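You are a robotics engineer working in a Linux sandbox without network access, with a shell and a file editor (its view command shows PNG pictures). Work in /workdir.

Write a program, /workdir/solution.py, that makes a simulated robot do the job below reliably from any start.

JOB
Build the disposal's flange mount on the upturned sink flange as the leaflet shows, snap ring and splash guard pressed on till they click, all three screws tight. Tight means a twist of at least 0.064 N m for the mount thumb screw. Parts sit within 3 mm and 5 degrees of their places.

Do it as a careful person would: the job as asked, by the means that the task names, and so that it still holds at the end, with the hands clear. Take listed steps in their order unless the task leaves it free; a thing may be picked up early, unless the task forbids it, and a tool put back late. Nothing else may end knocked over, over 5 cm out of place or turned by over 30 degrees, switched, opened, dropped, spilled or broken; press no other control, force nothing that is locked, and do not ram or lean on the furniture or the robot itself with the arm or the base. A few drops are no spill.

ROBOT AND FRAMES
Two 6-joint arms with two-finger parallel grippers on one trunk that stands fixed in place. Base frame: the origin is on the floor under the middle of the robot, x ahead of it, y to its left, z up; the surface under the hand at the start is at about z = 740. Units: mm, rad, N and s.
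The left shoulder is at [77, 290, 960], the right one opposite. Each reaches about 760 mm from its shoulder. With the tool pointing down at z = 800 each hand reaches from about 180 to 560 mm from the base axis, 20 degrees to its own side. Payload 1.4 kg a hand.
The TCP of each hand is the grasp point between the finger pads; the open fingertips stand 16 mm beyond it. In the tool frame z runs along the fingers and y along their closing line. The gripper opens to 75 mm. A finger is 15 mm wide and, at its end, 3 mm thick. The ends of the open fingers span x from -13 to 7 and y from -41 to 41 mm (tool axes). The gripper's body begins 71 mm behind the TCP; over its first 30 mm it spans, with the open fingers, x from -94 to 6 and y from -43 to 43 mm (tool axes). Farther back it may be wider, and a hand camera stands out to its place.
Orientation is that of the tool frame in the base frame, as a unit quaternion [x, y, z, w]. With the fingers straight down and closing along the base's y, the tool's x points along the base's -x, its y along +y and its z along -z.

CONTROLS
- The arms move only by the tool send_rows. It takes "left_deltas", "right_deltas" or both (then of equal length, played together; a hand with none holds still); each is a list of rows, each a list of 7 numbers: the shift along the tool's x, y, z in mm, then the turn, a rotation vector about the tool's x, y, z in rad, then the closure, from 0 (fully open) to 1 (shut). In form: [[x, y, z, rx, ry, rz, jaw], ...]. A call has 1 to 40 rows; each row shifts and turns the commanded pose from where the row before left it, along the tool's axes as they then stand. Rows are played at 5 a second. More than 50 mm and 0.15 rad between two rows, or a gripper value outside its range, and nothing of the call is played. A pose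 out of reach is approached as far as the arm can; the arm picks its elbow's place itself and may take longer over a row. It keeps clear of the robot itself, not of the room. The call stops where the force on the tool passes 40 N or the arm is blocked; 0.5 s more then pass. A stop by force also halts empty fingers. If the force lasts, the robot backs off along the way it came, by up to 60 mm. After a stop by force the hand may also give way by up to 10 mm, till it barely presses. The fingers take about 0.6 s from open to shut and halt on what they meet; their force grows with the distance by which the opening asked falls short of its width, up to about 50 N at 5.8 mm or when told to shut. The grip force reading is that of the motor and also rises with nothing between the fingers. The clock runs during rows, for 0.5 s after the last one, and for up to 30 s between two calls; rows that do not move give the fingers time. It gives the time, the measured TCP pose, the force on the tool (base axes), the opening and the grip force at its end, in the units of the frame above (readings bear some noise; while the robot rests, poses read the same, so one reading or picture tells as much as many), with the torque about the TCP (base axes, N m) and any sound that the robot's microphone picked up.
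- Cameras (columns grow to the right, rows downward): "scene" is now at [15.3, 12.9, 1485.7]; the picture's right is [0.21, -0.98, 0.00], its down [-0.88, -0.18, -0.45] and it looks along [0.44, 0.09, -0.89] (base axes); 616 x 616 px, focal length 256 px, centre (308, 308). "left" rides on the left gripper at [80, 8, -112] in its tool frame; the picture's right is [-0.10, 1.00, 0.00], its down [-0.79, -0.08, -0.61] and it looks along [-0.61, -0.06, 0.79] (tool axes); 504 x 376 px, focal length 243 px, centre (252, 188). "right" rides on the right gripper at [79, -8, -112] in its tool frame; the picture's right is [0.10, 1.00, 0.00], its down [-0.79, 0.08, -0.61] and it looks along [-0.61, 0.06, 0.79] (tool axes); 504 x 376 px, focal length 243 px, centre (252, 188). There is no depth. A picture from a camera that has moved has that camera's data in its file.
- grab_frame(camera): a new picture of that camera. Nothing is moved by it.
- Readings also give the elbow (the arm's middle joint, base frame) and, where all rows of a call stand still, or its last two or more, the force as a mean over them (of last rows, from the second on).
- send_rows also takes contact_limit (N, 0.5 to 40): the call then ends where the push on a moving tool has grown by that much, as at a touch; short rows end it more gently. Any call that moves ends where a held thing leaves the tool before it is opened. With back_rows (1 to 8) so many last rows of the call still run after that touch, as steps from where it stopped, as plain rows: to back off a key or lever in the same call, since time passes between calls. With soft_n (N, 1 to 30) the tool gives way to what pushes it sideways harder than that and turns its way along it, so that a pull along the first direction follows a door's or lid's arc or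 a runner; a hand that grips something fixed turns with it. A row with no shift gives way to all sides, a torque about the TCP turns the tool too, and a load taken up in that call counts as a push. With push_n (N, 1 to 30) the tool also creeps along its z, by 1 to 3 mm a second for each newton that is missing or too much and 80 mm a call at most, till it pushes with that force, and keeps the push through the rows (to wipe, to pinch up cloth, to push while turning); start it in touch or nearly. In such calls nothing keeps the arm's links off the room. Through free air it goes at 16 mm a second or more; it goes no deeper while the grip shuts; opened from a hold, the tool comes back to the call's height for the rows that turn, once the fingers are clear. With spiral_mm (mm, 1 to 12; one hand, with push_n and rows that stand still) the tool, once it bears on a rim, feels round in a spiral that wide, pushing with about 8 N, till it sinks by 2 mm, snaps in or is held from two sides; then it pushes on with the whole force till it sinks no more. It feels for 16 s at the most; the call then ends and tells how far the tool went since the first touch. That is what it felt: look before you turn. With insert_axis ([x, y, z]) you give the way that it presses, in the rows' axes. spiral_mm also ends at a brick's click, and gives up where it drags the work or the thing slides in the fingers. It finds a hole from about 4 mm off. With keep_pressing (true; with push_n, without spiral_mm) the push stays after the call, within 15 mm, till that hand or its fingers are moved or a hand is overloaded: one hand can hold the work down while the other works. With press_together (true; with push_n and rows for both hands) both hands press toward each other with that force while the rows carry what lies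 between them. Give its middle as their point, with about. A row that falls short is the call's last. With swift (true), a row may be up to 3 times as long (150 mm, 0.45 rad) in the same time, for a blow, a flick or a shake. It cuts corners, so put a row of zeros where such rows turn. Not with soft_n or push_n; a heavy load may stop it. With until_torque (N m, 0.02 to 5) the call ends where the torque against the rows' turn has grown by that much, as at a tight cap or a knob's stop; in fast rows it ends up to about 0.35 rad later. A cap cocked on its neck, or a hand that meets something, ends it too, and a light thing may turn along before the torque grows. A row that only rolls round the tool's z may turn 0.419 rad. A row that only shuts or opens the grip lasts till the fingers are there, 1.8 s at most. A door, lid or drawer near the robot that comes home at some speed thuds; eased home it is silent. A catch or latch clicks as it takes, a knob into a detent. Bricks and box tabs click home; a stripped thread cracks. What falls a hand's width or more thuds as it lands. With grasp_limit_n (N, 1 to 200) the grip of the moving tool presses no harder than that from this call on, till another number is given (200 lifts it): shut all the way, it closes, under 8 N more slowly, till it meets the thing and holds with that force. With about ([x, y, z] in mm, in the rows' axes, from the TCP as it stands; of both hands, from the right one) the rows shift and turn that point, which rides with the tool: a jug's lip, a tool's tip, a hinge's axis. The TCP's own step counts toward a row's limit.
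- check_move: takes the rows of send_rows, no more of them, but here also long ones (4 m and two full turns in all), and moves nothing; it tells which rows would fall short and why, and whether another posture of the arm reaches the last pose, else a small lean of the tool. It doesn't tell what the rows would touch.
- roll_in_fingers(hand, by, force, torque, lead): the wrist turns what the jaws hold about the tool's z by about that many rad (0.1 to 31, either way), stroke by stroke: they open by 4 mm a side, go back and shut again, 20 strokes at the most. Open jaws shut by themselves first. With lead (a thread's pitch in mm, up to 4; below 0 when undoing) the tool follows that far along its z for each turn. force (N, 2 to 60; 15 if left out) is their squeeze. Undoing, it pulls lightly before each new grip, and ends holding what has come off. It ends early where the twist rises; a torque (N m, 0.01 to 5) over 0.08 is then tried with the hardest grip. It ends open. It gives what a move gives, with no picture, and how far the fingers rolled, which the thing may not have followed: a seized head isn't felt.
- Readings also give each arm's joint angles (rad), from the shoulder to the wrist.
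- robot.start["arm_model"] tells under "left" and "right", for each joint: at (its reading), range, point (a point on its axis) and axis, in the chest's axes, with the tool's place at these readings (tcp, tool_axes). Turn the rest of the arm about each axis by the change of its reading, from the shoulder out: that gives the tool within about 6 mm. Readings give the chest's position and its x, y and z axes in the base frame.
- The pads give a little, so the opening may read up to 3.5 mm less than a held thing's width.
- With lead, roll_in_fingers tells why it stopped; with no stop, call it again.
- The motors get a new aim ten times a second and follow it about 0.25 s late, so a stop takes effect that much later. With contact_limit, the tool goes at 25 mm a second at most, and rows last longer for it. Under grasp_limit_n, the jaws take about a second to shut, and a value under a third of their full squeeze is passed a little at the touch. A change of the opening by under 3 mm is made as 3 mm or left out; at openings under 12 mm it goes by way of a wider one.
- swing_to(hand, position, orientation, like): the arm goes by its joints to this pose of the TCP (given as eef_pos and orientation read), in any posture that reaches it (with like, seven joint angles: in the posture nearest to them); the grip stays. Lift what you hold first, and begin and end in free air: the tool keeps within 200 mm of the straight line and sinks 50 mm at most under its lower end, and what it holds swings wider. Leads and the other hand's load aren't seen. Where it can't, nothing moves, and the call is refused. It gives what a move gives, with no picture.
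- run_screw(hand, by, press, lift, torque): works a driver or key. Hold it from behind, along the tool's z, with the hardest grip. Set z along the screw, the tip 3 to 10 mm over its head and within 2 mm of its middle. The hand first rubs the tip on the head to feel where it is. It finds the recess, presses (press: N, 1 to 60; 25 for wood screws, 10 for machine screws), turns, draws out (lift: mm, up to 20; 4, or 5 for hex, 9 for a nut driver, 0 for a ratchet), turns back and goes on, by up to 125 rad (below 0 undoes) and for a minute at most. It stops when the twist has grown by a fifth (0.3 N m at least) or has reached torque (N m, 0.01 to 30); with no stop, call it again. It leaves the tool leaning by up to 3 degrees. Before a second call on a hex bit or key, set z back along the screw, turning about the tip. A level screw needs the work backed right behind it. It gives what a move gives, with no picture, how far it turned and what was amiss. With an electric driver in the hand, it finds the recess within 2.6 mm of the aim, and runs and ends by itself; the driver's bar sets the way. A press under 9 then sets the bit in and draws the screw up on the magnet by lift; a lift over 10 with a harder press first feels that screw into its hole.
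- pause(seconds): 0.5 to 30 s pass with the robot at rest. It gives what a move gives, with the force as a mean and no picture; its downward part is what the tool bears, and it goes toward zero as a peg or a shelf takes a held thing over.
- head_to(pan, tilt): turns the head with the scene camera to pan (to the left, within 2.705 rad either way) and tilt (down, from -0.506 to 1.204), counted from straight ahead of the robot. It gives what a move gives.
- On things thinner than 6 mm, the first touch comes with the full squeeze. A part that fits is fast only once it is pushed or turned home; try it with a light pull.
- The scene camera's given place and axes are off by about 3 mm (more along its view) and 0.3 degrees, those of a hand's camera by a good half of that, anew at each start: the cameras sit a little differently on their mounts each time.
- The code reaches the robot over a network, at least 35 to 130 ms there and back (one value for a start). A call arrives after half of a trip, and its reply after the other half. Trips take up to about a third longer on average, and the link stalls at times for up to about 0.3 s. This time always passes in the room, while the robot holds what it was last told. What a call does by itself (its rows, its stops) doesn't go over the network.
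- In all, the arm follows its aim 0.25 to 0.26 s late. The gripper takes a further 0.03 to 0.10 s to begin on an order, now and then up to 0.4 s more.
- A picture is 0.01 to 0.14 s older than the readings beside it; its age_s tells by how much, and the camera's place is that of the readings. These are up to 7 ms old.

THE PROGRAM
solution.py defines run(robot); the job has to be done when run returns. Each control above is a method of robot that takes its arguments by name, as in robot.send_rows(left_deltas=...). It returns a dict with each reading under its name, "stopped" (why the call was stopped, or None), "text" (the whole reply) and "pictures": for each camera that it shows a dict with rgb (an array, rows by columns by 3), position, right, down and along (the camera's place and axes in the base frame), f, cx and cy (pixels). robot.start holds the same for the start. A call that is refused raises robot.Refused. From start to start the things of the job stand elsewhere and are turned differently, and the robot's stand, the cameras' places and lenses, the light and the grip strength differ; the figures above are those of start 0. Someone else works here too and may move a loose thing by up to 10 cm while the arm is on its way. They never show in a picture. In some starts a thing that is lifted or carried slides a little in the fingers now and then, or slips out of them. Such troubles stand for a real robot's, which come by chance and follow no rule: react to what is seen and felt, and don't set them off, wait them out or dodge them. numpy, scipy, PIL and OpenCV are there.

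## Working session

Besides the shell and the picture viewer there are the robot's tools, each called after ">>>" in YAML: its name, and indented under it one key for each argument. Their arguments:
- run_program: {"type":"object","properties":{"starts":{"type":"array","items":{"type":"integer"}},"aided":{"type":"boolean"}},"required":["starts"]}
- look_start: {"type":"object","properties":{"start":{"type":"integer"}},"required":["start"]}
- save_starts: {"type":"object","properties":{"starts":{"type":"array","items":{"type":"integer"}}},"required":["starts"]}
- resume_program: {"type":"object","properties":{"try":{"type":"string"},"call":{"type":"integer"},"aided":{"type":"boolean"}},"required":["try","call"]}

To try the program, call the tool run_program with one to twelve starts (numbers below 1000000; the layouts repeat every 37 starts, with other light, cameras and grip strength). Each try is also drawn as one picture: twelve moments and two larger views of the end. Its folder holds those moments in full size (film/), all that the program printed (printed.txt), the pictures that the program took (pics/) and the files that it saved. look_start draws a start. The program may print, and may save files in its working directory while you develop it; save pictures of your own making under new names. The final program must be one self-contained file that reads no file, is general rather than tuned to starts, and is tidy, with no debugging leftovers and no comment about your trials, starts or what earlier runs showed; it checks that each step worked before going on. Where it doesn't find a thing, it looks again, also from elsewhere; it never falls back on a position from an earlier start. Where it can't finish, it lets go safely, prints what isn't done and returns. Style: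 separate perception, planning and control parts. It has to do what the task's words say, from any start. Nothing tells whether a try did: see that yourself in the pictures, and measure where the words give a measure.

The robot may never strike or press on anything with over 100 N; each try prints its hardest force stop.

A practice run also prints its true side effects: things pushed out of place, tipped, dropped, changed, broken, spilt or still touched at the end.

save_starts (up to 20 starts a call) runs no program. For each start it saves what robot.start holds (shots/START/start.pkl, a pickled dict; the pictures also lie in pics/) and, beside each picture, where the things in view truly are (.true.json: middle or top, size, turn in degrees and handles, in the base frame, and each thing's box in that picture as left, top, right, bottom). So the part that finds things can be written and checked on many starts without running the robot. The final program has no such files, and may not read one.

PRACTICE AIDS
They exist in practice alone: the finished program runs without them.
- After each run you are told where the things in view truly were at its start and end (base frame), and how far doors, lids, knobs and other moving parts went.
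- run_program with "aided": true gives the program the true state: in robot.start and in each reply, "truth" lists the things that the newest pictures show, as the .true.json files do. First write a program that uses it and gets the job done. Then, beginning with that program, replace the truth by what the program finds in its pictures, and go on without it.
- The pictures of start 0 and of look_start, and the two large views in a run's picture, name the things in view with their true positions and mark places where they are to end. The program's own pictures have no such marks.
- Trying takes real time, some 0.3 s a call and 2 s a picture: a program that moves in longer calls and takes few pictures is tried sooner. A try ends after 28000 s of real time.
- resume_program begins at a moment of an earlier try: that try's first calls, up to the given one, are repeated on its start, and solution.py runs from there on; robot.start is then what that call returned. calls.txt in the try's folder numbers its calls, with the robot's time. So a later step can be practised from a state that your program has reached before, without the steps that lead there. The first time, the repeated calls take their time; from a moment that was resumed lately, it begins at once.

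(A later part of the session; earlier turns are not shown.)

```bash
            raise Trouble(f"the {part.name} is not between the fingers")
        hand.load = load
        hand.rise(25, stride=5)
        hand.rise(25)
        self.see_load()
        self.bench.forget(part, frame)

    def see_load(self):
        """Looks how the load sits in the fingers now; gives the view."""
        load = self.load
        if not load.pinch.holds(load.hand.opening):
            raise Trouble(f"the {load.part.name} slipped out of the fingers")
        view = load.hand.look()
        fit = fit_held(view, load.part.shape, load.hand.tool, load.held, load.gripped, self.bench.stack())
        held = inverse(load.hand.tool) @ fit.frame
        LOG('      held', load.part.name, 'open', load.hand.opening, 'sup %.2f' % fit.support, 'slid', offset(held, load.gripped) * [1, 1, 1, 57, 57, 57], TRUE(load.part.name, True))  # dev
        SHOW(view, 'held', [(load.part.shape, fit.frame)])  # dev
        if fit.support > 0.45:
            load.held = held
        return view

    def see_load_over(self, lug, yaw):
        """The load's pose relative to its goal, from one view of both."""
        view = self.check_board(self.load.hand, close=True)
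        if lug is not None:
            self.bench.see_lugs(view, self.load_shapes())
        place = inverse(self.bench.foot(lug) @ turn(z=yaw)) @ self.load.frame
        LOG('   over', fmt(place), 'f', self.load.hand.force)  # dev
        return place

    def lower(self, lug, yaw):
        """Centres the load over the neck or a lug, starts it on, and lets go of it as low as the fingers can go."""
        load, hand, part = self.load, self.load.hand, self.load.part

        def at(height):
            return load.tool_for(self.bench.foot(lug) @ level(0, 0, height, yaw))

        for _ in range(5):
            for _ in range(4):
                hand.settle(at(part.entry + 4.5), 0.6, tries=4, point=load.held[:3, 3])
                place = self.see_load_over(lug, yaw)
                if norm(place[:2, 3]) < 0.9 and tilt_of(place) < 2 * DEG:
                    break
            hand.move(at(max(part.lowest, part.entry - 9)), stride=3)
            place = self.see_load_over(lug, yaw)
            sunk = part.entry - place[2, 3]
            if sunk > (part.entry - max(part.lowest, part.entry - 9)) / 2 and tilt_of(place) < 3 * DEG \
                    and norm(place[:2, 3]) < 3:
                break
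            if lug is not None and hand.force[2] > 3:
                load.is_lower(0.3 - sunk)
            hand.rise(12, stride=4)
        else:
            raise Trouble(f"the {part.name} would not go on")
        if part.lowest < part.entry - 9:
            hand.move(at(part.lowest), stride=4)
            self.see_load_over(lug, yaw)  # dev
        self.release()

    def release(self):
        hand = self.load.hand
        hand.load = None
        hand.grip(hand.opening + 13)
        hand.rise(20, stride=6)
        hand.rise(40)

    def put_down(self, frame):
        """Lays the load down in a pose."""
        load, hand = self.load, self.load.hand
        hand.travel(load.tool_for(shift(0, 0, 30) @ frame), load.carrying_height - 40)
        self.see_load()
        hand.settle(load.tool_for(shift(0, 0, 20) @ frame), 1.0, tries=3)
        hand.move(load.tool_for(frame), stride=4)
        self.bench.note(load.part, frame, 2.0)
        self.release()

    def put_back(self):
        """Lays the load down where it was taken from."""
        load = self.load
        load.hand.travel(load.tool_for(shift(0, 0, 50) @ load.origin), load.carrying_height)
        self.put_down(load.origin)

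    def recover(self):
        """After trouble: frees any hand that holds no part, and lifts both clear."""
        for hand in self.hands:
            if hand.load and not hand.load.pinch.holds(hand.opening):
                hand.load = None
            if hand.tool[2, 3] < TABLE + 130:
                if hand.closure == 1 and hand.opening > 0.6 and not hand.load:
                    hand.grip(hand.opening + 13)
                hand.rise(25, stride=6)
                hand.lift_to(TABLE + 140)
E
python3 - <<'E'
def sub(f,a,b):
    s=open(f).read(); assert s.count(a)==1,(f,a,s.count(a)); open(f,'w').write(s.replace(a,b))
f='src/k_hand.py'
sub(f,'''    def swing(self''','''    def lift_to(self, height):
        if self.tool[2, 3] < height - 5:
            self.rise(height - self.tool[2, 3])

    def swing(self''')
sub(f,'''        if self.tool[2, 3] < height - 5:
            self.rise(height - self.tool[2, 3])
        above =''','''        self.lift_to(height)
        above =''')
f='src/n_steps.py'
s=open(f).read()
a=s.index('    def goals(self'); b=s.index('    def press(self')
s=s[:a]+'''    def fetch(self, part, lug):
        """Picks a part up in such a way that it can be put on; for that it may first be turned where it lies."""
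        bench = self.bench
        for may_turn in (True, True, False):
            frame = self.locate(part, 1 if lug is None else 3 - len(bench.screws))
            goals = [(bench.foot(lug) @ level(0, 0, part.lowest, yaw), cost) for yaw, cost in part.yaws()]
            for hand in self.nearest_hands(frame):
                transfer = Transfer(hand.arm, part, bench.around(frame), bench.stack())
                cost, pinch, grasp, turned = transfer.plan(frame, goals, may_turn)
                LOG('   plan', hand.side, cost, grasp is not None and fmt(grasp), 'turned', turned is not None and fmt(turned))  # dev
                if grasp is not None:
                    break
            else:
                raise Trouble(f"the {part.name} lies where it cannot be taken")
            self.pick(hand, part, frame, pinch, grasp)
            if turned is None:
                return
            self.put_down(turned)

    def choose_yaw(self, lug):
        load, foot = self.load, self.bench.foot(lug)

        def cost(option):
            tool = load.tool_for(foot @ level(0, 0, load.part.lowest, option[0]))
            return option[1] + load.hand.arm.strain(tool, 14 + load.pinch.widths[1], self.bench.stack(), 0.5) \\
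                + load.hand.arm.strain(shift(0, 0, 40) @ tool)

        best = min(load.part.yaws(), key=cost)
        LOG('   goal', best[0] / DEG, cost(best))  # dev
        if cost(best) == math.inf or load.pinch is not load.part.pinch:
            self.put_back()
            raise Trouble(f"the {load.part.name} cannot be put on as it is held")
        return best[0]

    def carry(self, lug):
        """Brings the load over the neck or a lug, following the board if it has been moved; gives the load's yaw."""
        load, bench = self.load, self.bench
        for back in (0, 60, 120, 0, 0):
            yaw, before = self.choose_yaw(lug), bench.foot(lug)
            tool = load.tool_for(before @ level(0, 0, load.part.entry + 30, yaw))
            if back:
                tool = load.hand.arm.within_reach(tool @ shift(-0.1 * back, 0, -1.5 * back))
                if tool is None:
                    continue
            load.hand.travel(tool, load.carrying_height)
            view = self.see_load()
            seen = bench.see_board(view, self.load_shapes()) and (lug is None or bench.see_lugs(view, self.load_shapes()))
            if seen and not back and norm(bench.foot(lug)[:2, 3] - before[:2, 3]) < 15:
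                return yaw
        raise Trouble("the sink flange is not in view")

    def put_on(self, part, lug=None):
        """Puts a ring over the neck, the guard into it, or a screw into a lug of the mounting ring."""
        bench = self.bench
        if part not in bench.mounted and lug not in bench.screws:
            if not self.load:
                self.bring_board()
                self.fetch(part, lug)
            hand, yaw = self.load.hand, self.carry(lug)
            self.lower(lug, yaw)
            if lug is None:
                bench.mounted[part] = level(0, 0, part.seat, yaw)
            else:
                bench.screws[lug] = part.seat
        else:
            hand = self.nearest_hands(bench.board)[0]
            self.find_flange(hand)
        view = self.check_board(hand)
        if MOUNTING in bench.mounted:
            bench.see_lugs(view)
        fit = bench.see_mounted(view, part, lug)
        place = inverse(bench.board) @ fit.frame
        if fit.support < 0.4 or abs(place[2, 3] - part.seat) > 4 or tilt_of(place) > 5 * DEG:
            raise Trouble(f"the {part.name} does not sit in its place")

'''+s[b:]
a=s.index('    def see_screw(self'); b=s.index('    def attempt(self')
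s=s[:a]+'''    def head_of(self, lug):
        """The point on a screw's axis at which the fingertips stand when they grip its head."""
        return apply(self.bench.place_of(THUMB_SCREW, lug), (0, 0, THUMB_SCREW.pinch.tips))

    def see_screw(self, hand, lug, close=True):
        """Notes where a screw stands and how deep it is in its lug."""
        bench, view = self.bench, self.check_board(hand, close)
        bench.see_lugs(view)
        fit = bench.see_mounted(view, THUMB_SCREW, lug, play=1.5)
        if fit.support > 0.5:
            bench.screws[lug] = np.clip((inverse(bench.board) @ fit.frame)[2, 3], SEATED_SCREW, THUMB_SCREW.seat)

    def stroke(self, hand, lug, angles):
        """Grips a screw's head and turns it clockwise through these angles, or till it stalls; gives how far.

        The mounting ring turns freely, so the stroke also draws the screw toward where the leaflet shows it.
        """
        bench, pinch = self.bench, THUMB_SCREW.pinch
        axis = apply(inverse(hand.tool), self.head_of(lug)) * [1, 0, 1]
        hand.grip(0, force=22)
        if not pinch.holds(hand.opening):
            raise Trouble("a thumb screw's head is not between the fingers")
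        start, head, ring = hand.tool, apply(hand.tool, axis), bench.mounted[MOUNTING]
        misturn = np.clip(wrap(yaw_of(ring), 120 * DEG), -6 * DEG, 6 * DEG)
        drift = apply(twist(UP, bench.board[:3, 3], -misturn), head) - head
        drift[2] = -min(angles[-1] / (2 * math.pi), bench.screws[lug] - SEATED_SCREW)
        path = [shift(*drift * angle / angles[-1]) @ twist(UP, head, -angle) @ start for angle in angles]
        opening = hand.opening  # dev
        hand.follow([hand.joints_for(tool) for tool in path], until_torque=0.1)
        stalled, turned = "torque grew" in hand.report, wrap(yaw_of(start @ inverse(hand.tool)) - 2) + 2
        LOG('   stroke h %.1f' % bench.screws[lug], 'axis', axis, 'open', opening, hand.opening, 'turned %.0f' % (turned / DEG), stalled, 'drift', drift, 'end', apply(hand.tool, axis) - head, 'f', hand.force)  # dev
        before, after = (math.atan2(*apply(inverse(bench.board), point)[1::-1])
                         for point in (self.head_of(lug), apply(hand.tool, axis)))
        bench.mounted[MOUNTING] = ring @ turn(z=wrap(after - before))
        bench.screws[lug] = max(SEATED_SCREW, bench.screws[lug] - turned / (2 * math.pi))
        hand.grip(pinch.opening)
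        return turned, stalled

    def tighten(self, lug):
        """Turns a screw stroke by stroke till it stalls twice running."""
        bench = self.bench
        hand = self.nearest_hands(bench.foot(lug))[0]
        lean, yaws = plan_stroke(hand.arm, self.head_of(lug), bench.stack(lug))
        LOG('   strokes', hand.side, lean, len(yaws))  # dev
        if len(yaws) < 6:
            raise Trouble("a thumb screw cannot be reached")

        def at(yaw):
            return over_head(self.head_of(lug), yaw, lean)

        self.make_room_for(hand)
        hand.grip(THUMB_SCREW.pinch.opening)
        hand.travel(shift(0, 0, 30) @ at(yaws[0]), TABLE + 135)
        self.see_screw(hand, lug, close=False)
        hand.settle(at(yaws[0]), 0.8, run_up=18, tries=3)
        fix, stalls = np.zeros(3), 0
        for _ in range(round(700 / len(yaws))):
            self.see_screw(hand, lug)
            miss = apply(inverse(at(yaws[0])) @ hand.tool, TIP) - TIP
            LOG('   before stroke miss', miss, 'fix', fix)  # dev
            if np.any(np.abs(miss) > [2.2, 3.5, 2.2]):
                hand.settle(at(yaws[0]), 1.0, run_up=18, tries=3)
            turned, stalled = self.stroke(hand, lug, yaws[0] - np.array(yaws[1:]))
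            stalls = stalls + 1 if stalled and (not stalls or turned < 0.9) else 0
            if stalls == 2:
                hand.rise(30, stride=10)
                self.see_screw(hand, lug)
                if bench.screws[lug] > SEATED_SCREW + 2.5:
                    raise Trouble("a thumb screw is stuck before its seat")
                bench.screws[lug] = SEATED_SCREW
                return
            back = [yaw for yaw in yaws[::2] if yaws[0] - yaw < turned - 0.05][::-1] or yaws[:1]
            hand.follow([hand.joints_for(shift(*fix) @ at(yaw)) for yaw in back], swift=True)
            fix -= 0.7 * (hand.tool - at(yaws[0]))[:3, 3] * (len(back) > 5)
        raise Trouble("a thumb screw does not get tight")

    def align_lugs(self):
        """Turns the mounting ring back to how the leaflet shows it, by shutting the jaws lightly on a screw's head."""
        bench, opening = self.bench, 46
        plan = plan_nudge([hand.arm for hand in self.hands], bench.board, opening)
        if plan is None:
            return
        hand = next(hand for hand in self.hands if hand.arm is plan[0])
        self.make_room_for(hand)
        hand.grip(opening)
        for _ in range(8):
            hand.travel(shift(0, 0, 30) @ bench.board @ plan[2], TABLE + 120)
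            bench.see_lugs(self.check_board(hand))
            misturn = wrap(yaw_of(bench.mounted[MOUNTING]), 120 * DEG)
            LOG('   misturn %.1f' % (misturn / DEG))  # dev
            if abs(misturn) < 2 * DEG:
                return
            left = misturn - np.clip(misturn, -9 * DEG, 9 * DEG)
            hand.settle(bench.board @ turn(z=left) @ plan[2], 0.7, run_up=18, tries=3)
            hand.grip(0, force=6)
            hand.grip(opening)
            bench.mounted[MOUNTING] = bench.mounted[MOUNTING] @ turn(z=left - misturn)
            hand.rise(30, stride=10)

    def mount_screw(self, rank):
        """Puts in the screw of this rank; the lugs nearer to the right arm come first."""
        if not self.lugs:
            self.lugs = sorted(LUG_ANGLES, key=lambda lug: self.hands[1].arm.distance(self.bench.foot(lug)[:3, 3]))
        self.put_on(THUMB_SCREW, self.lugs[rank])

    def steps(self):
        steps = [("look round with the left hand", lambda: self.learn_arm(self.hands[0])),
                 ("look round with the right hand", lambda: self.learn_arm(self.hands[1])),
                 ("find the front of the board", self.read_label)]
        steps += [(f"put on the {part.name}", lambda part=part: self.put_on(part)) for part in PARTS[:4]]
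        steps += [("press the snap ring home", self.press_snap_ring)]
        for rank in range(3):
            steps += [(f"put in screw {rank + 1}", lambda rank=rank: self.mount_screw(rank)),
                      (f"tighten screw {rank + 1}", lambda rank=rank: self.tighten(self.lugs[rank]))]
        return steps + [("set the mounting ring straight", self.align_lugs),
                        ("put on the splash guard", lambda: self.put_on(SPLASH_GUARD)),
                        ("press the splash guard home", self.press_guard)]

'''+s[b:]
open(f,'w').write(s)
sub(f,'SEATED_SCREW = 41.5\n\n\n','')
sub(f,'self.label = np.zeros(4)\n','self.label, self.lugs = np.zeros(4), []\n')
sub(f,'yaw_of(bench.mounted[SNAP][1]))[:3]','yaw_of(bench.mounted[SNAP]))[:3]')
sub(f,'= SNAP, laid(bench.mounted[SNAP][1], 56)','= laid(bench.mounted[SNAP], 56)')
sub(f,'= SPLASH_GUARD, laid(bench.mounted[SPLASH_GUARD][1], 66)','= laid(bench.mounted[SPLASH_GUARD], 66)')
sub(f,'''            self.check_board(hand)
            if norm((hand.tool - at''','''            self.check_board(hand, close=True)
            if norm((hand.tool - at''')
sub(f,'''        self.check_board(hand)  # dev
        LOG('   tips\'''','''        self.check_board(hand, True)  # dev
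        LOG('   tips\'''')
sub('dev/devtools.py',"isinstance(v, (Shape, Part))}","isinstance(v, (Shape, Part))} | {k + a: getattr(v, a) for k, v in globals().items() if isinstance(v, Part) for a in ('pinch', 'spare') if getattr(v, a)}")
sub('dev/devtools.py',"else globals()[k.split()[-1]]","else (_named() | globals())[k.split()[-1]]")
E
cat > dev/t8.py <<'E'
exec(open('/workdir/dev/lib.py').read())
import json
ORIGIN['backup ring tray']=(0,0,0); ORIGIN['mounting ring tray']=(0,0,0)
for s in (range(int(sys.argv[1]),37,2) if len(sys.argv)==2 else map(int,sys.argv[2:])):
    t0=time.time(); d=pickle.load(open(f'shots/{s}/start.pkl','rb')); th={}
    for c in ('scene','left','right'):
        for t in json.load(open(f'shots/{s}/pics/000_{c}.true.json'))['things']: th[(t['name'],*t['centre'])]=t
    th=list(th.values()); T=lambda n:[true_frame(t) for t in th if t['name']==n]
    arms=[]
    for side in ('left','right'):
        k=Kinematics(d['arm_model'][side],np.array(d['chest position'])); arms.append(Arm(k,Calibration(k,np.eye(4))))
    board=T('upturned sink flange')[0]
    trays=np.vstack([apply(f,[(x,y,0) for x in range(-125,126,5) for y in range(-165,166,5)])[:,:2] for n in ('backup ring tray','mounting ring tray') for f in T(n)])
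    for a in arms: a.work_over(trays)
    pull=plan_drag(arms,board,trays); board=shift(*pull)@board
    o='%2d pull %d,%d dL %d dR %d'%(s,*pull[:2],arms[0].distance(board[:3,3]),arms[1].distance(board[:3,3])); around=[(BOARD,board)]
    def lean_of(g): return -round(math.asin(g[2,0])/DEG)
    for part,n in zip(PARTS,('fiber gasket','backup ring','mounting ring','snap ring','mount thumb screw','splash guard')):
        arm=arms[0 if part in (FIBER_GASKET,BACKUP) else 1]
        if part is THUMB_SCREW:
            S=sorted((T(n)*3)[:3],key=lambda f:f[0,3]) if T(n) else [shift(-65-50*k,0,3)@T('splash guard')[0] for k in (2,1,0)]
            for i,a in enumerate(sorted(LUG_ANGLES,key=lambda a:arm.distance(apply(board@turn(z=a),(LUG_RING,0,0))))):
                hole=board@turn(z=a)@shift(LUG_RING,0,47)
                c,_,g,_=Transfer(arm,part,[(SCREW,f) for f in S[i+1:] if norm(f-S[i])>9]+[(GUARD,T('splash guard')[0])],around).plan(pose(place=S[i][:3,3]),[(pose(place=hole[:3,3])@turn(z=y),c) for y,c in part.yaws()],True)
                head=apply(hole,(0,0,34)); l,ys=plan_stroke(min(arms,key=lambda a:a.distance(head)),head,around)
                o+=' | scr %.1f l%s n%d'%(c,lean_of(g) if g is not None else '',len(ys)); around.append((SCREW,hole@shift(0,0,-5.5)))
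            o+=' nu%d'%(plan_nudge(arms,board,46) is not None)
            continue
        c,p,g,turned=Transfer(arm,part,[(BOARD,board)],around).plan(T(n)[0],[(board@level(0,0,part.lowest,y),c) for y,c in part.yaws()],True)
        if g is None: o+=' | %s NONE'%n[:3]; continue
        o+=' | %s %.1f l%d'%(n[:3],c,lean_of(g))+(' t%d'%(yaw_of(inverse(T(n)[0])@turned)/DEG) if turned is not None else '')+(' SPARE' if p is part.spare else '')
        around.append((part.shape,board@shift(0,0,part.seat)))
    print(o,'t%.0f'%(time.time()-t0),flush=True)
E
./mk.sh; (python3 dev/t8.py 0 > /tmp/a.txt &  python3 dev/t8.py 1 > /tmp/b.txt; wait); cat /tmp/a.txt /tmp/b.txt | sort -n
```

```text
built
 0 pull 0,0 dL 364 dR 488 | fib 0.0 l0 | bac 0.2 l0 | mou 0.4 l0 | sna 12.7 l-10 | scr 0.3 l0 n27 | scr 0.1 l10 n27 | scr 0.9 l20 n27 nu1 | spl 0.1 l0 t4
 1 pull -32,-11 dL 453 dR 544 | fib 2.8 l20 | bac 0.2 l0 | mou 0.9 l20 | sna 12.8 l-10 | scr 0.5 l20 n27 | scr 0.9 l20 n21 | scr 2.5 l35 n27 nu1 | spl 0.6 l20 t4
 2 pull -37,-13 dL 413 dR 508 | fib 0.1 l10 | bac 0.2 l0 | mou 0.6 l10 | sna 11.7 l-10 | scr 0.1 l10 n27 | scr 0.5 l20 n27 | scr 0.9 l20 n27 nu1 | spl 0.4 l10 t5
 3 pull 0,0 dL 402 dR 445 | fib 1.5 l0 t-45 | bac 0.2 l0 | mou 0.4 l0 | sna 3.1 l-10 | scr 0.0 l0 n27 | scr 0.0 l0 n27 | scr 0.5 l20 n27 nu1 | spl 0.0 l0 t3
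 4 pull 0,0 dL 338 dR 481 | fib 0.8 l-10 | bac 0.2 l0 | mou 0.4 l0 | sna 4.7 l0 t-30 | scr 0.1 l10 n27 | scr 0.1 l10 n27 | scr 0.5 l20 n27 nu1 | spl 0.1 l0 t5
 5 pull -70,-25 dL 500 dR 437 | fib 2.3 l27 | bac 0.2 l0 | mou 0.4 l0 | sna 11.9 l-10 | scr 0.0 l0 n27 | scr 0.1 l10 n27 | scr 0.4 l10 n27 nu1 | spl 0.0 l0 t3
 6 pull -43,-24 dL 428 dR 508 | fib 0.1 l10 | bac 0.2 l0 | mou 0.6 l10 | sna 12.0 l-10 | scr 0.1 l10 n27 | scr 0.5 l20 n27 | scr 1.2 l27 n27 nu1 | spl 0.4 l10 t6
 7 pull 0,0 dL 410 dR 450 | fib 3.0 l-10 t-59 | bac 0.2 l0 | mou 0.4 l0 | sna 11.8 l-10 | scr 0.0 l0 n27 | scr 0.1 l10 n27 | scr 0.5 l20 n27 nu1 | spl 0.0 l0 t3
 8 pull -82,-47 dL 426 dR 507 | fib 7.0 l35 | bac 0.2 l0 | mou 0.6 l10 | sna 13.0 l-10 | scr 0.1 l10 n27 | scr 0.5 l20 n27 | scr 1.2 l27 n27 nu1 | spl 0.4 l10 t5
 9 pull 0,0 dL 420 dR 527 | fib 1.6 l0 t29 | bac 0.2 l0 | mou 0.9 l0 | sna 12.3 l-10 | scr 0.3 l10 n27 | scr 0.5 l20 n27 | scr 1.9 l27 n27 nu1 | spl 0.6 l20 t4
10 pull -90,0 dL 446 dR 552 | fib 0.1 l10 | bac 0.8 l20 | mou 0.9 l20 | sna 12.1 l-10 | scr 0.5 l20 n27 | scr 2.0 l27 n27 | scr 2.5 l35 n27 nu1 | spl 0.6 l20 t5
11 pull 0,0 dL 445 dR 491 | fib 0.0 l0 | bac 0.2 l0 | mou 0.5 l0 | sna 11.9 l-10 | scr 0.1 l10 n27 | scr 0.2 l10 n27 | scr 1.0 l20 n27 nu1 | spl 0.2 l10 t4
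12 pull -47,27 dL 438 dR 497 | fib 0.1 l10 | bac 0.2 l0 | mou 0.5 l0 | sna 11.9 l-10 | scr 0.1 l10 n27 | scr 0.5 l20 n27 | scr 0.8 l20 n27 nu1 | spl 0.3 l10 t5
13 pull -73,42 dL 452 dR 543 | fib 0.1 l10 | bac 0.3 l0 | mou 0.9 l20 | sna 13.2 l-10 | scr 0.4 l10 n27 | scr 1.2 l27 n27 | scr 2.5 l35 n27 nu1 | spl 0.6 l20 t5
14 pull -60,0 dL 438 dR 509 | fib 0.1 l10 | bac 0.2 l0 | mou 0.6 l10 | sna 11.6 l-10 | scr 0.1 l10 n27 | scr 0.5 l20 n27 | scr 1.2 l20 n27 nu1 | spl 0.4 l10 t5
15 pull 0,0 dL 421 dR 530 | fib 1.5 l0 t29 | bac 0.2 l0 | mou 0.9 l20 | sna 13.1 l-10 | scr 0.4 l10 n27 | scr 0.5 l20 n27 | scr 2.5 l35 n27 nu1 | spl 0.6 l20 t4
16 pull 0,0 dL 427 dR 393 | fib 1.6 l0 t-90 | bac 0.2 l0 | mou 0.4 l0 | sna 1.5 l-10 | scr 0.0 l0 n27 | scr 0.0 l0 n27 | scr 0.1 l10 n27 nu1 | spl 0.0 l0 t3
17 pull -34,19 dL 437 dR 466 | fib 2.5 l-10 t-150 | bac 0.2 l0 | mou 0.4 l0 | sna 11.8 l-10 | scr 0.0 l0 n27 | scr 0.2 l10 n27 | scr 0.5 l20 n27 nu1 | spl 0.1 l0 t5
18 pull 0,0 dL 363 dR 497 | fib 4.1 l0 t90 SPARE | bac 0.2 l0 | mou 0.5 l10 | sna 3.3 l-10 | scr 0.1 l0 n27 | scr 0.5 l20 n27 | scr 0.5 l20 n27 nu1 | spl 0.3 l10 t3
19 pull -51,-18 dL 505 dR 437 | fib 0.1 l10 | bac 0.2 l0 | mou 0.4 l0 | sna 12.0 l-10 | scr 0.0 l0 n27 | scr 0.0 l0 n27 | scr 0.5 l10 n27 nu1 | spl 0.0 l0 t4
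20 pull 0,0 dL 396 dR 497 | fib 1.4 l0 | bac 0.2 l0 | mou 0.5 l0 | sna 12.6 l-10 | scr 0.1 l10 n27 | scr 0.5 l20 n27 | scr 0.9 l20 n27 nu1 | spl 0.3 l10 t4
21 pull 0,0 dL 441 dR 478 | fib 0.0 l0 | bac 0.2 l0 | mou 0.4 l0 | sna 2.4 l-10 | scr 0.1 l10 n27 | scr 0.1 l10 n27 | scr 0.5 l20 n27 nu1 | spl 0.1 l0 t4
22 pull -25,-14 dL 429 dR 509 | fib 1.4 l0 | bac 0.2 l0 | mou 0.6 l10 | sna 12.6 l-10 | scr 0.1 l10 n27 | scr 0.5 l20 n27 | scr 1.2 l27 n27 nu1 | spl 0.4 l10 t3
23 pull 0,0 dL 418 dR 529 | fib 1.7 l0 t90 | bac 0.2 l0 | mou 0.9 l20 | sna 12.1 l-10 | scr 0.2 l10 n27 | scr 0.5 l20 n27 | scr 1.6 l27 n27 nu1 | spl 0.6 l20 t5
24 pull 0,0 dL 439 dR 546 | fib 0.1 l10 | bac 0.2 l0 | mou 0.9 l20 | sna NONE | scr 0.4 l10 n27 | scr 1.2 l27 n27 | scr 2.5 l35 n27 nu1 | spl 0.6 l20 t4
25 pull 0,0 dL 398 dR 521 | fib 0.0 l0 | bac 0.2 l0 | mou 0.7 l0 | sna 12.8 l-10 | scr 0.2 l10 n27 | scr 0.5 l20 n27 | scr 1.4 l27 n27 nu1 | spl 0.6 l20 t4
26 pull 0,0 dL 384 dR 520 | fib 0.0 l0 | bac 0.2 l0 | mou 0.8 l10 | sna 11.9 l-10 | scr 0.1 l10 n27 | scr 1.1 l20 n27 | scr 1.2 l27 n27 nu1 | spl 0.6 l20 t4
27 pull 0,0 dL 410 dR 526 | fib 0.1 l10 | bac 0.2 l0 | mou 0.9 l10 | sna 12.0 l-10 | scr 0.1 l10 n27 | scr 0.8 l20 n27 | scr 1.2 l27 n27 nu1 | spl 0.6 l20 t4
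28 pull -51,-29 dL 423 dR 509 | fib 0.1 l10 | bac 0.2 l0 | mou 0.6 l10 | sna 11.9 l-10 | scr 0.1 l10 n27 | scr 0.5 l20 n27 | scr 1.2 l27 n27 nu1 | spl 0.4 l10 t5
29 pull 0,0 dL 340 dR 456 | fib 0.8 l-10 | bac 0.2 l0 | mou 0.4 l0 | sna 2.8 l-10 | scr 0.0 l0 n27 | scr 0.1 l0 n27 | scr 0.5 l20 n27 nu1 | spl 0.0 l0 t3
30 pull 0,0 dL 379 dR 504 | fib 0.0 l0 | bac 0.2 l0 | mou 0.5 l10 | sna 12.4 l-10 | scr 0.1 l10 n27 | scr 0.5 l20 n27 | scr 1.2 l27 n27 nu1 | spl 0.3 l0 t4
31 pull -47,-27 dL 429 dR 509 | fib 0.0 l0 | bac 0.2 l0 | mou 0.6 l10 | sna NONE | scr 0.1 l10 n27 | scr 0.5 l20 n27 | scr 1.2 l27 n27 nu1 | spl 0.4 l0 t4
32 pull -38,22 dL 437 dR 504 | fib 1.6 l0 t-30 | bac 0.2 l0 | mou 0.5 l10 | sna 12.1 l-10 | scr 0.1 l10 n27 | scr 0.5 l20 n27 | scr 1.0 l20 n27 nu1 | spl 0.4 l10 t5
33 pull 0,0 dL 388 dR 488 | fib 0.0 l0 | bac 0.2 l0 | mou 0.4 l0 | sna 12.0 l-10 | scr 0.1 l10 n27 | scr 0.5 l10 n27 | scr 0.5 l20 n27 nu1 | spl 0.2 l10 t3
34 pull -38,22 dL 435 dR 500 | fib 1.7 l0 t-120 | bac 0.2 l0 | mou 0.5 l10 | sna 11.6 l-10 | scr 0.1 l10 n27 | scr 0.5 l20 n27 | scr 0.6 l20 n27 nu1 | spl 0.3 l10 t5
35 pull 0,0 dL 381 dR 487 | fib 1.9 l10 t75 | bac 0.2 l0 | mou 0.4 l0 | sna 11.8 l-10 | scr 0.1 l10 n27 | scr 0.5 l10 n27 | scr 0.5 l20 n27 nu1 | spl 0.2 l10 t3
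36 pull 0,0 dL 419 dR 464 | fib 0.0 l0 | bac 0.2 l0 | mou 0.4 l0 | sna 13.1 l-10 | scr 0.0 l0 n27 | scr 0.1 l10 n27 | scr 0.5 l20 n27 nu1 | spl 0.0 l0 t3
```

```bash
cd /workdir; ls; wc -l src/*.py dev/*.py; cat mk.sh
```

```text
__pycache__
dev
m.png
m2.png
mk.sh
pics
runs
shots
solution.py
src
start0
    89 src/a_geometry.py
   225 src/b_shapes.py
   155 src/c_view.py
   161 src/d_find.py
   121 src/e_bench.py
   154 src/g_arm.py
   287 src/h_plan.py
   194 src/k_hand.py
   282 src/m_job.py
   350 src/n_steps.py
   121 dev/base.py
    21 dev/cal.py
    36 dev/cal2.py
    55 dev/devtools.py
    17 dev/e1.py
    30 dev/e2.py
    26 dev/e3.py
    16 dev/e4.py
    33 dev/e5.py
    40 dev/fing.py
    80 dev/fit.py
    78 dev/geo.py
    29 dev/kin.py
    43 dev/lib.py
    15 dev/mont.py
    18 dev/pm.py
    23 dev/t.py
    25 dev/t10.py
    27 dev/t2.py
    10 dev/t3.py
    14 dev/t4.py
    20 dev/t5.py
    10 dev/t6.py
    23 dev/t7.py
    33 dev/t8.py
    11 dev/t9.py
    12 dev/tab.py
    13 dev/top.py
    20 dev/viz.py
    23 dev/vm.py
    21 dev/x_body.py
    15 dev/z2.py
    33 dev/zoom.py
    12 dev/zz.py
  3021 total
#!/bin/sh
# mk.sh [STOP [RESUME]] : development build
cd /workdir; cat src/[a-y]_*.py dev/devtools.py > solution.py
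echo "STOP = ${1:-99}; RESUME = '${2}'" >> solution.py
[ -n "$3" ] && cat "$3" >> solution.py
python3 -m py_compile solution.py && echo built
```

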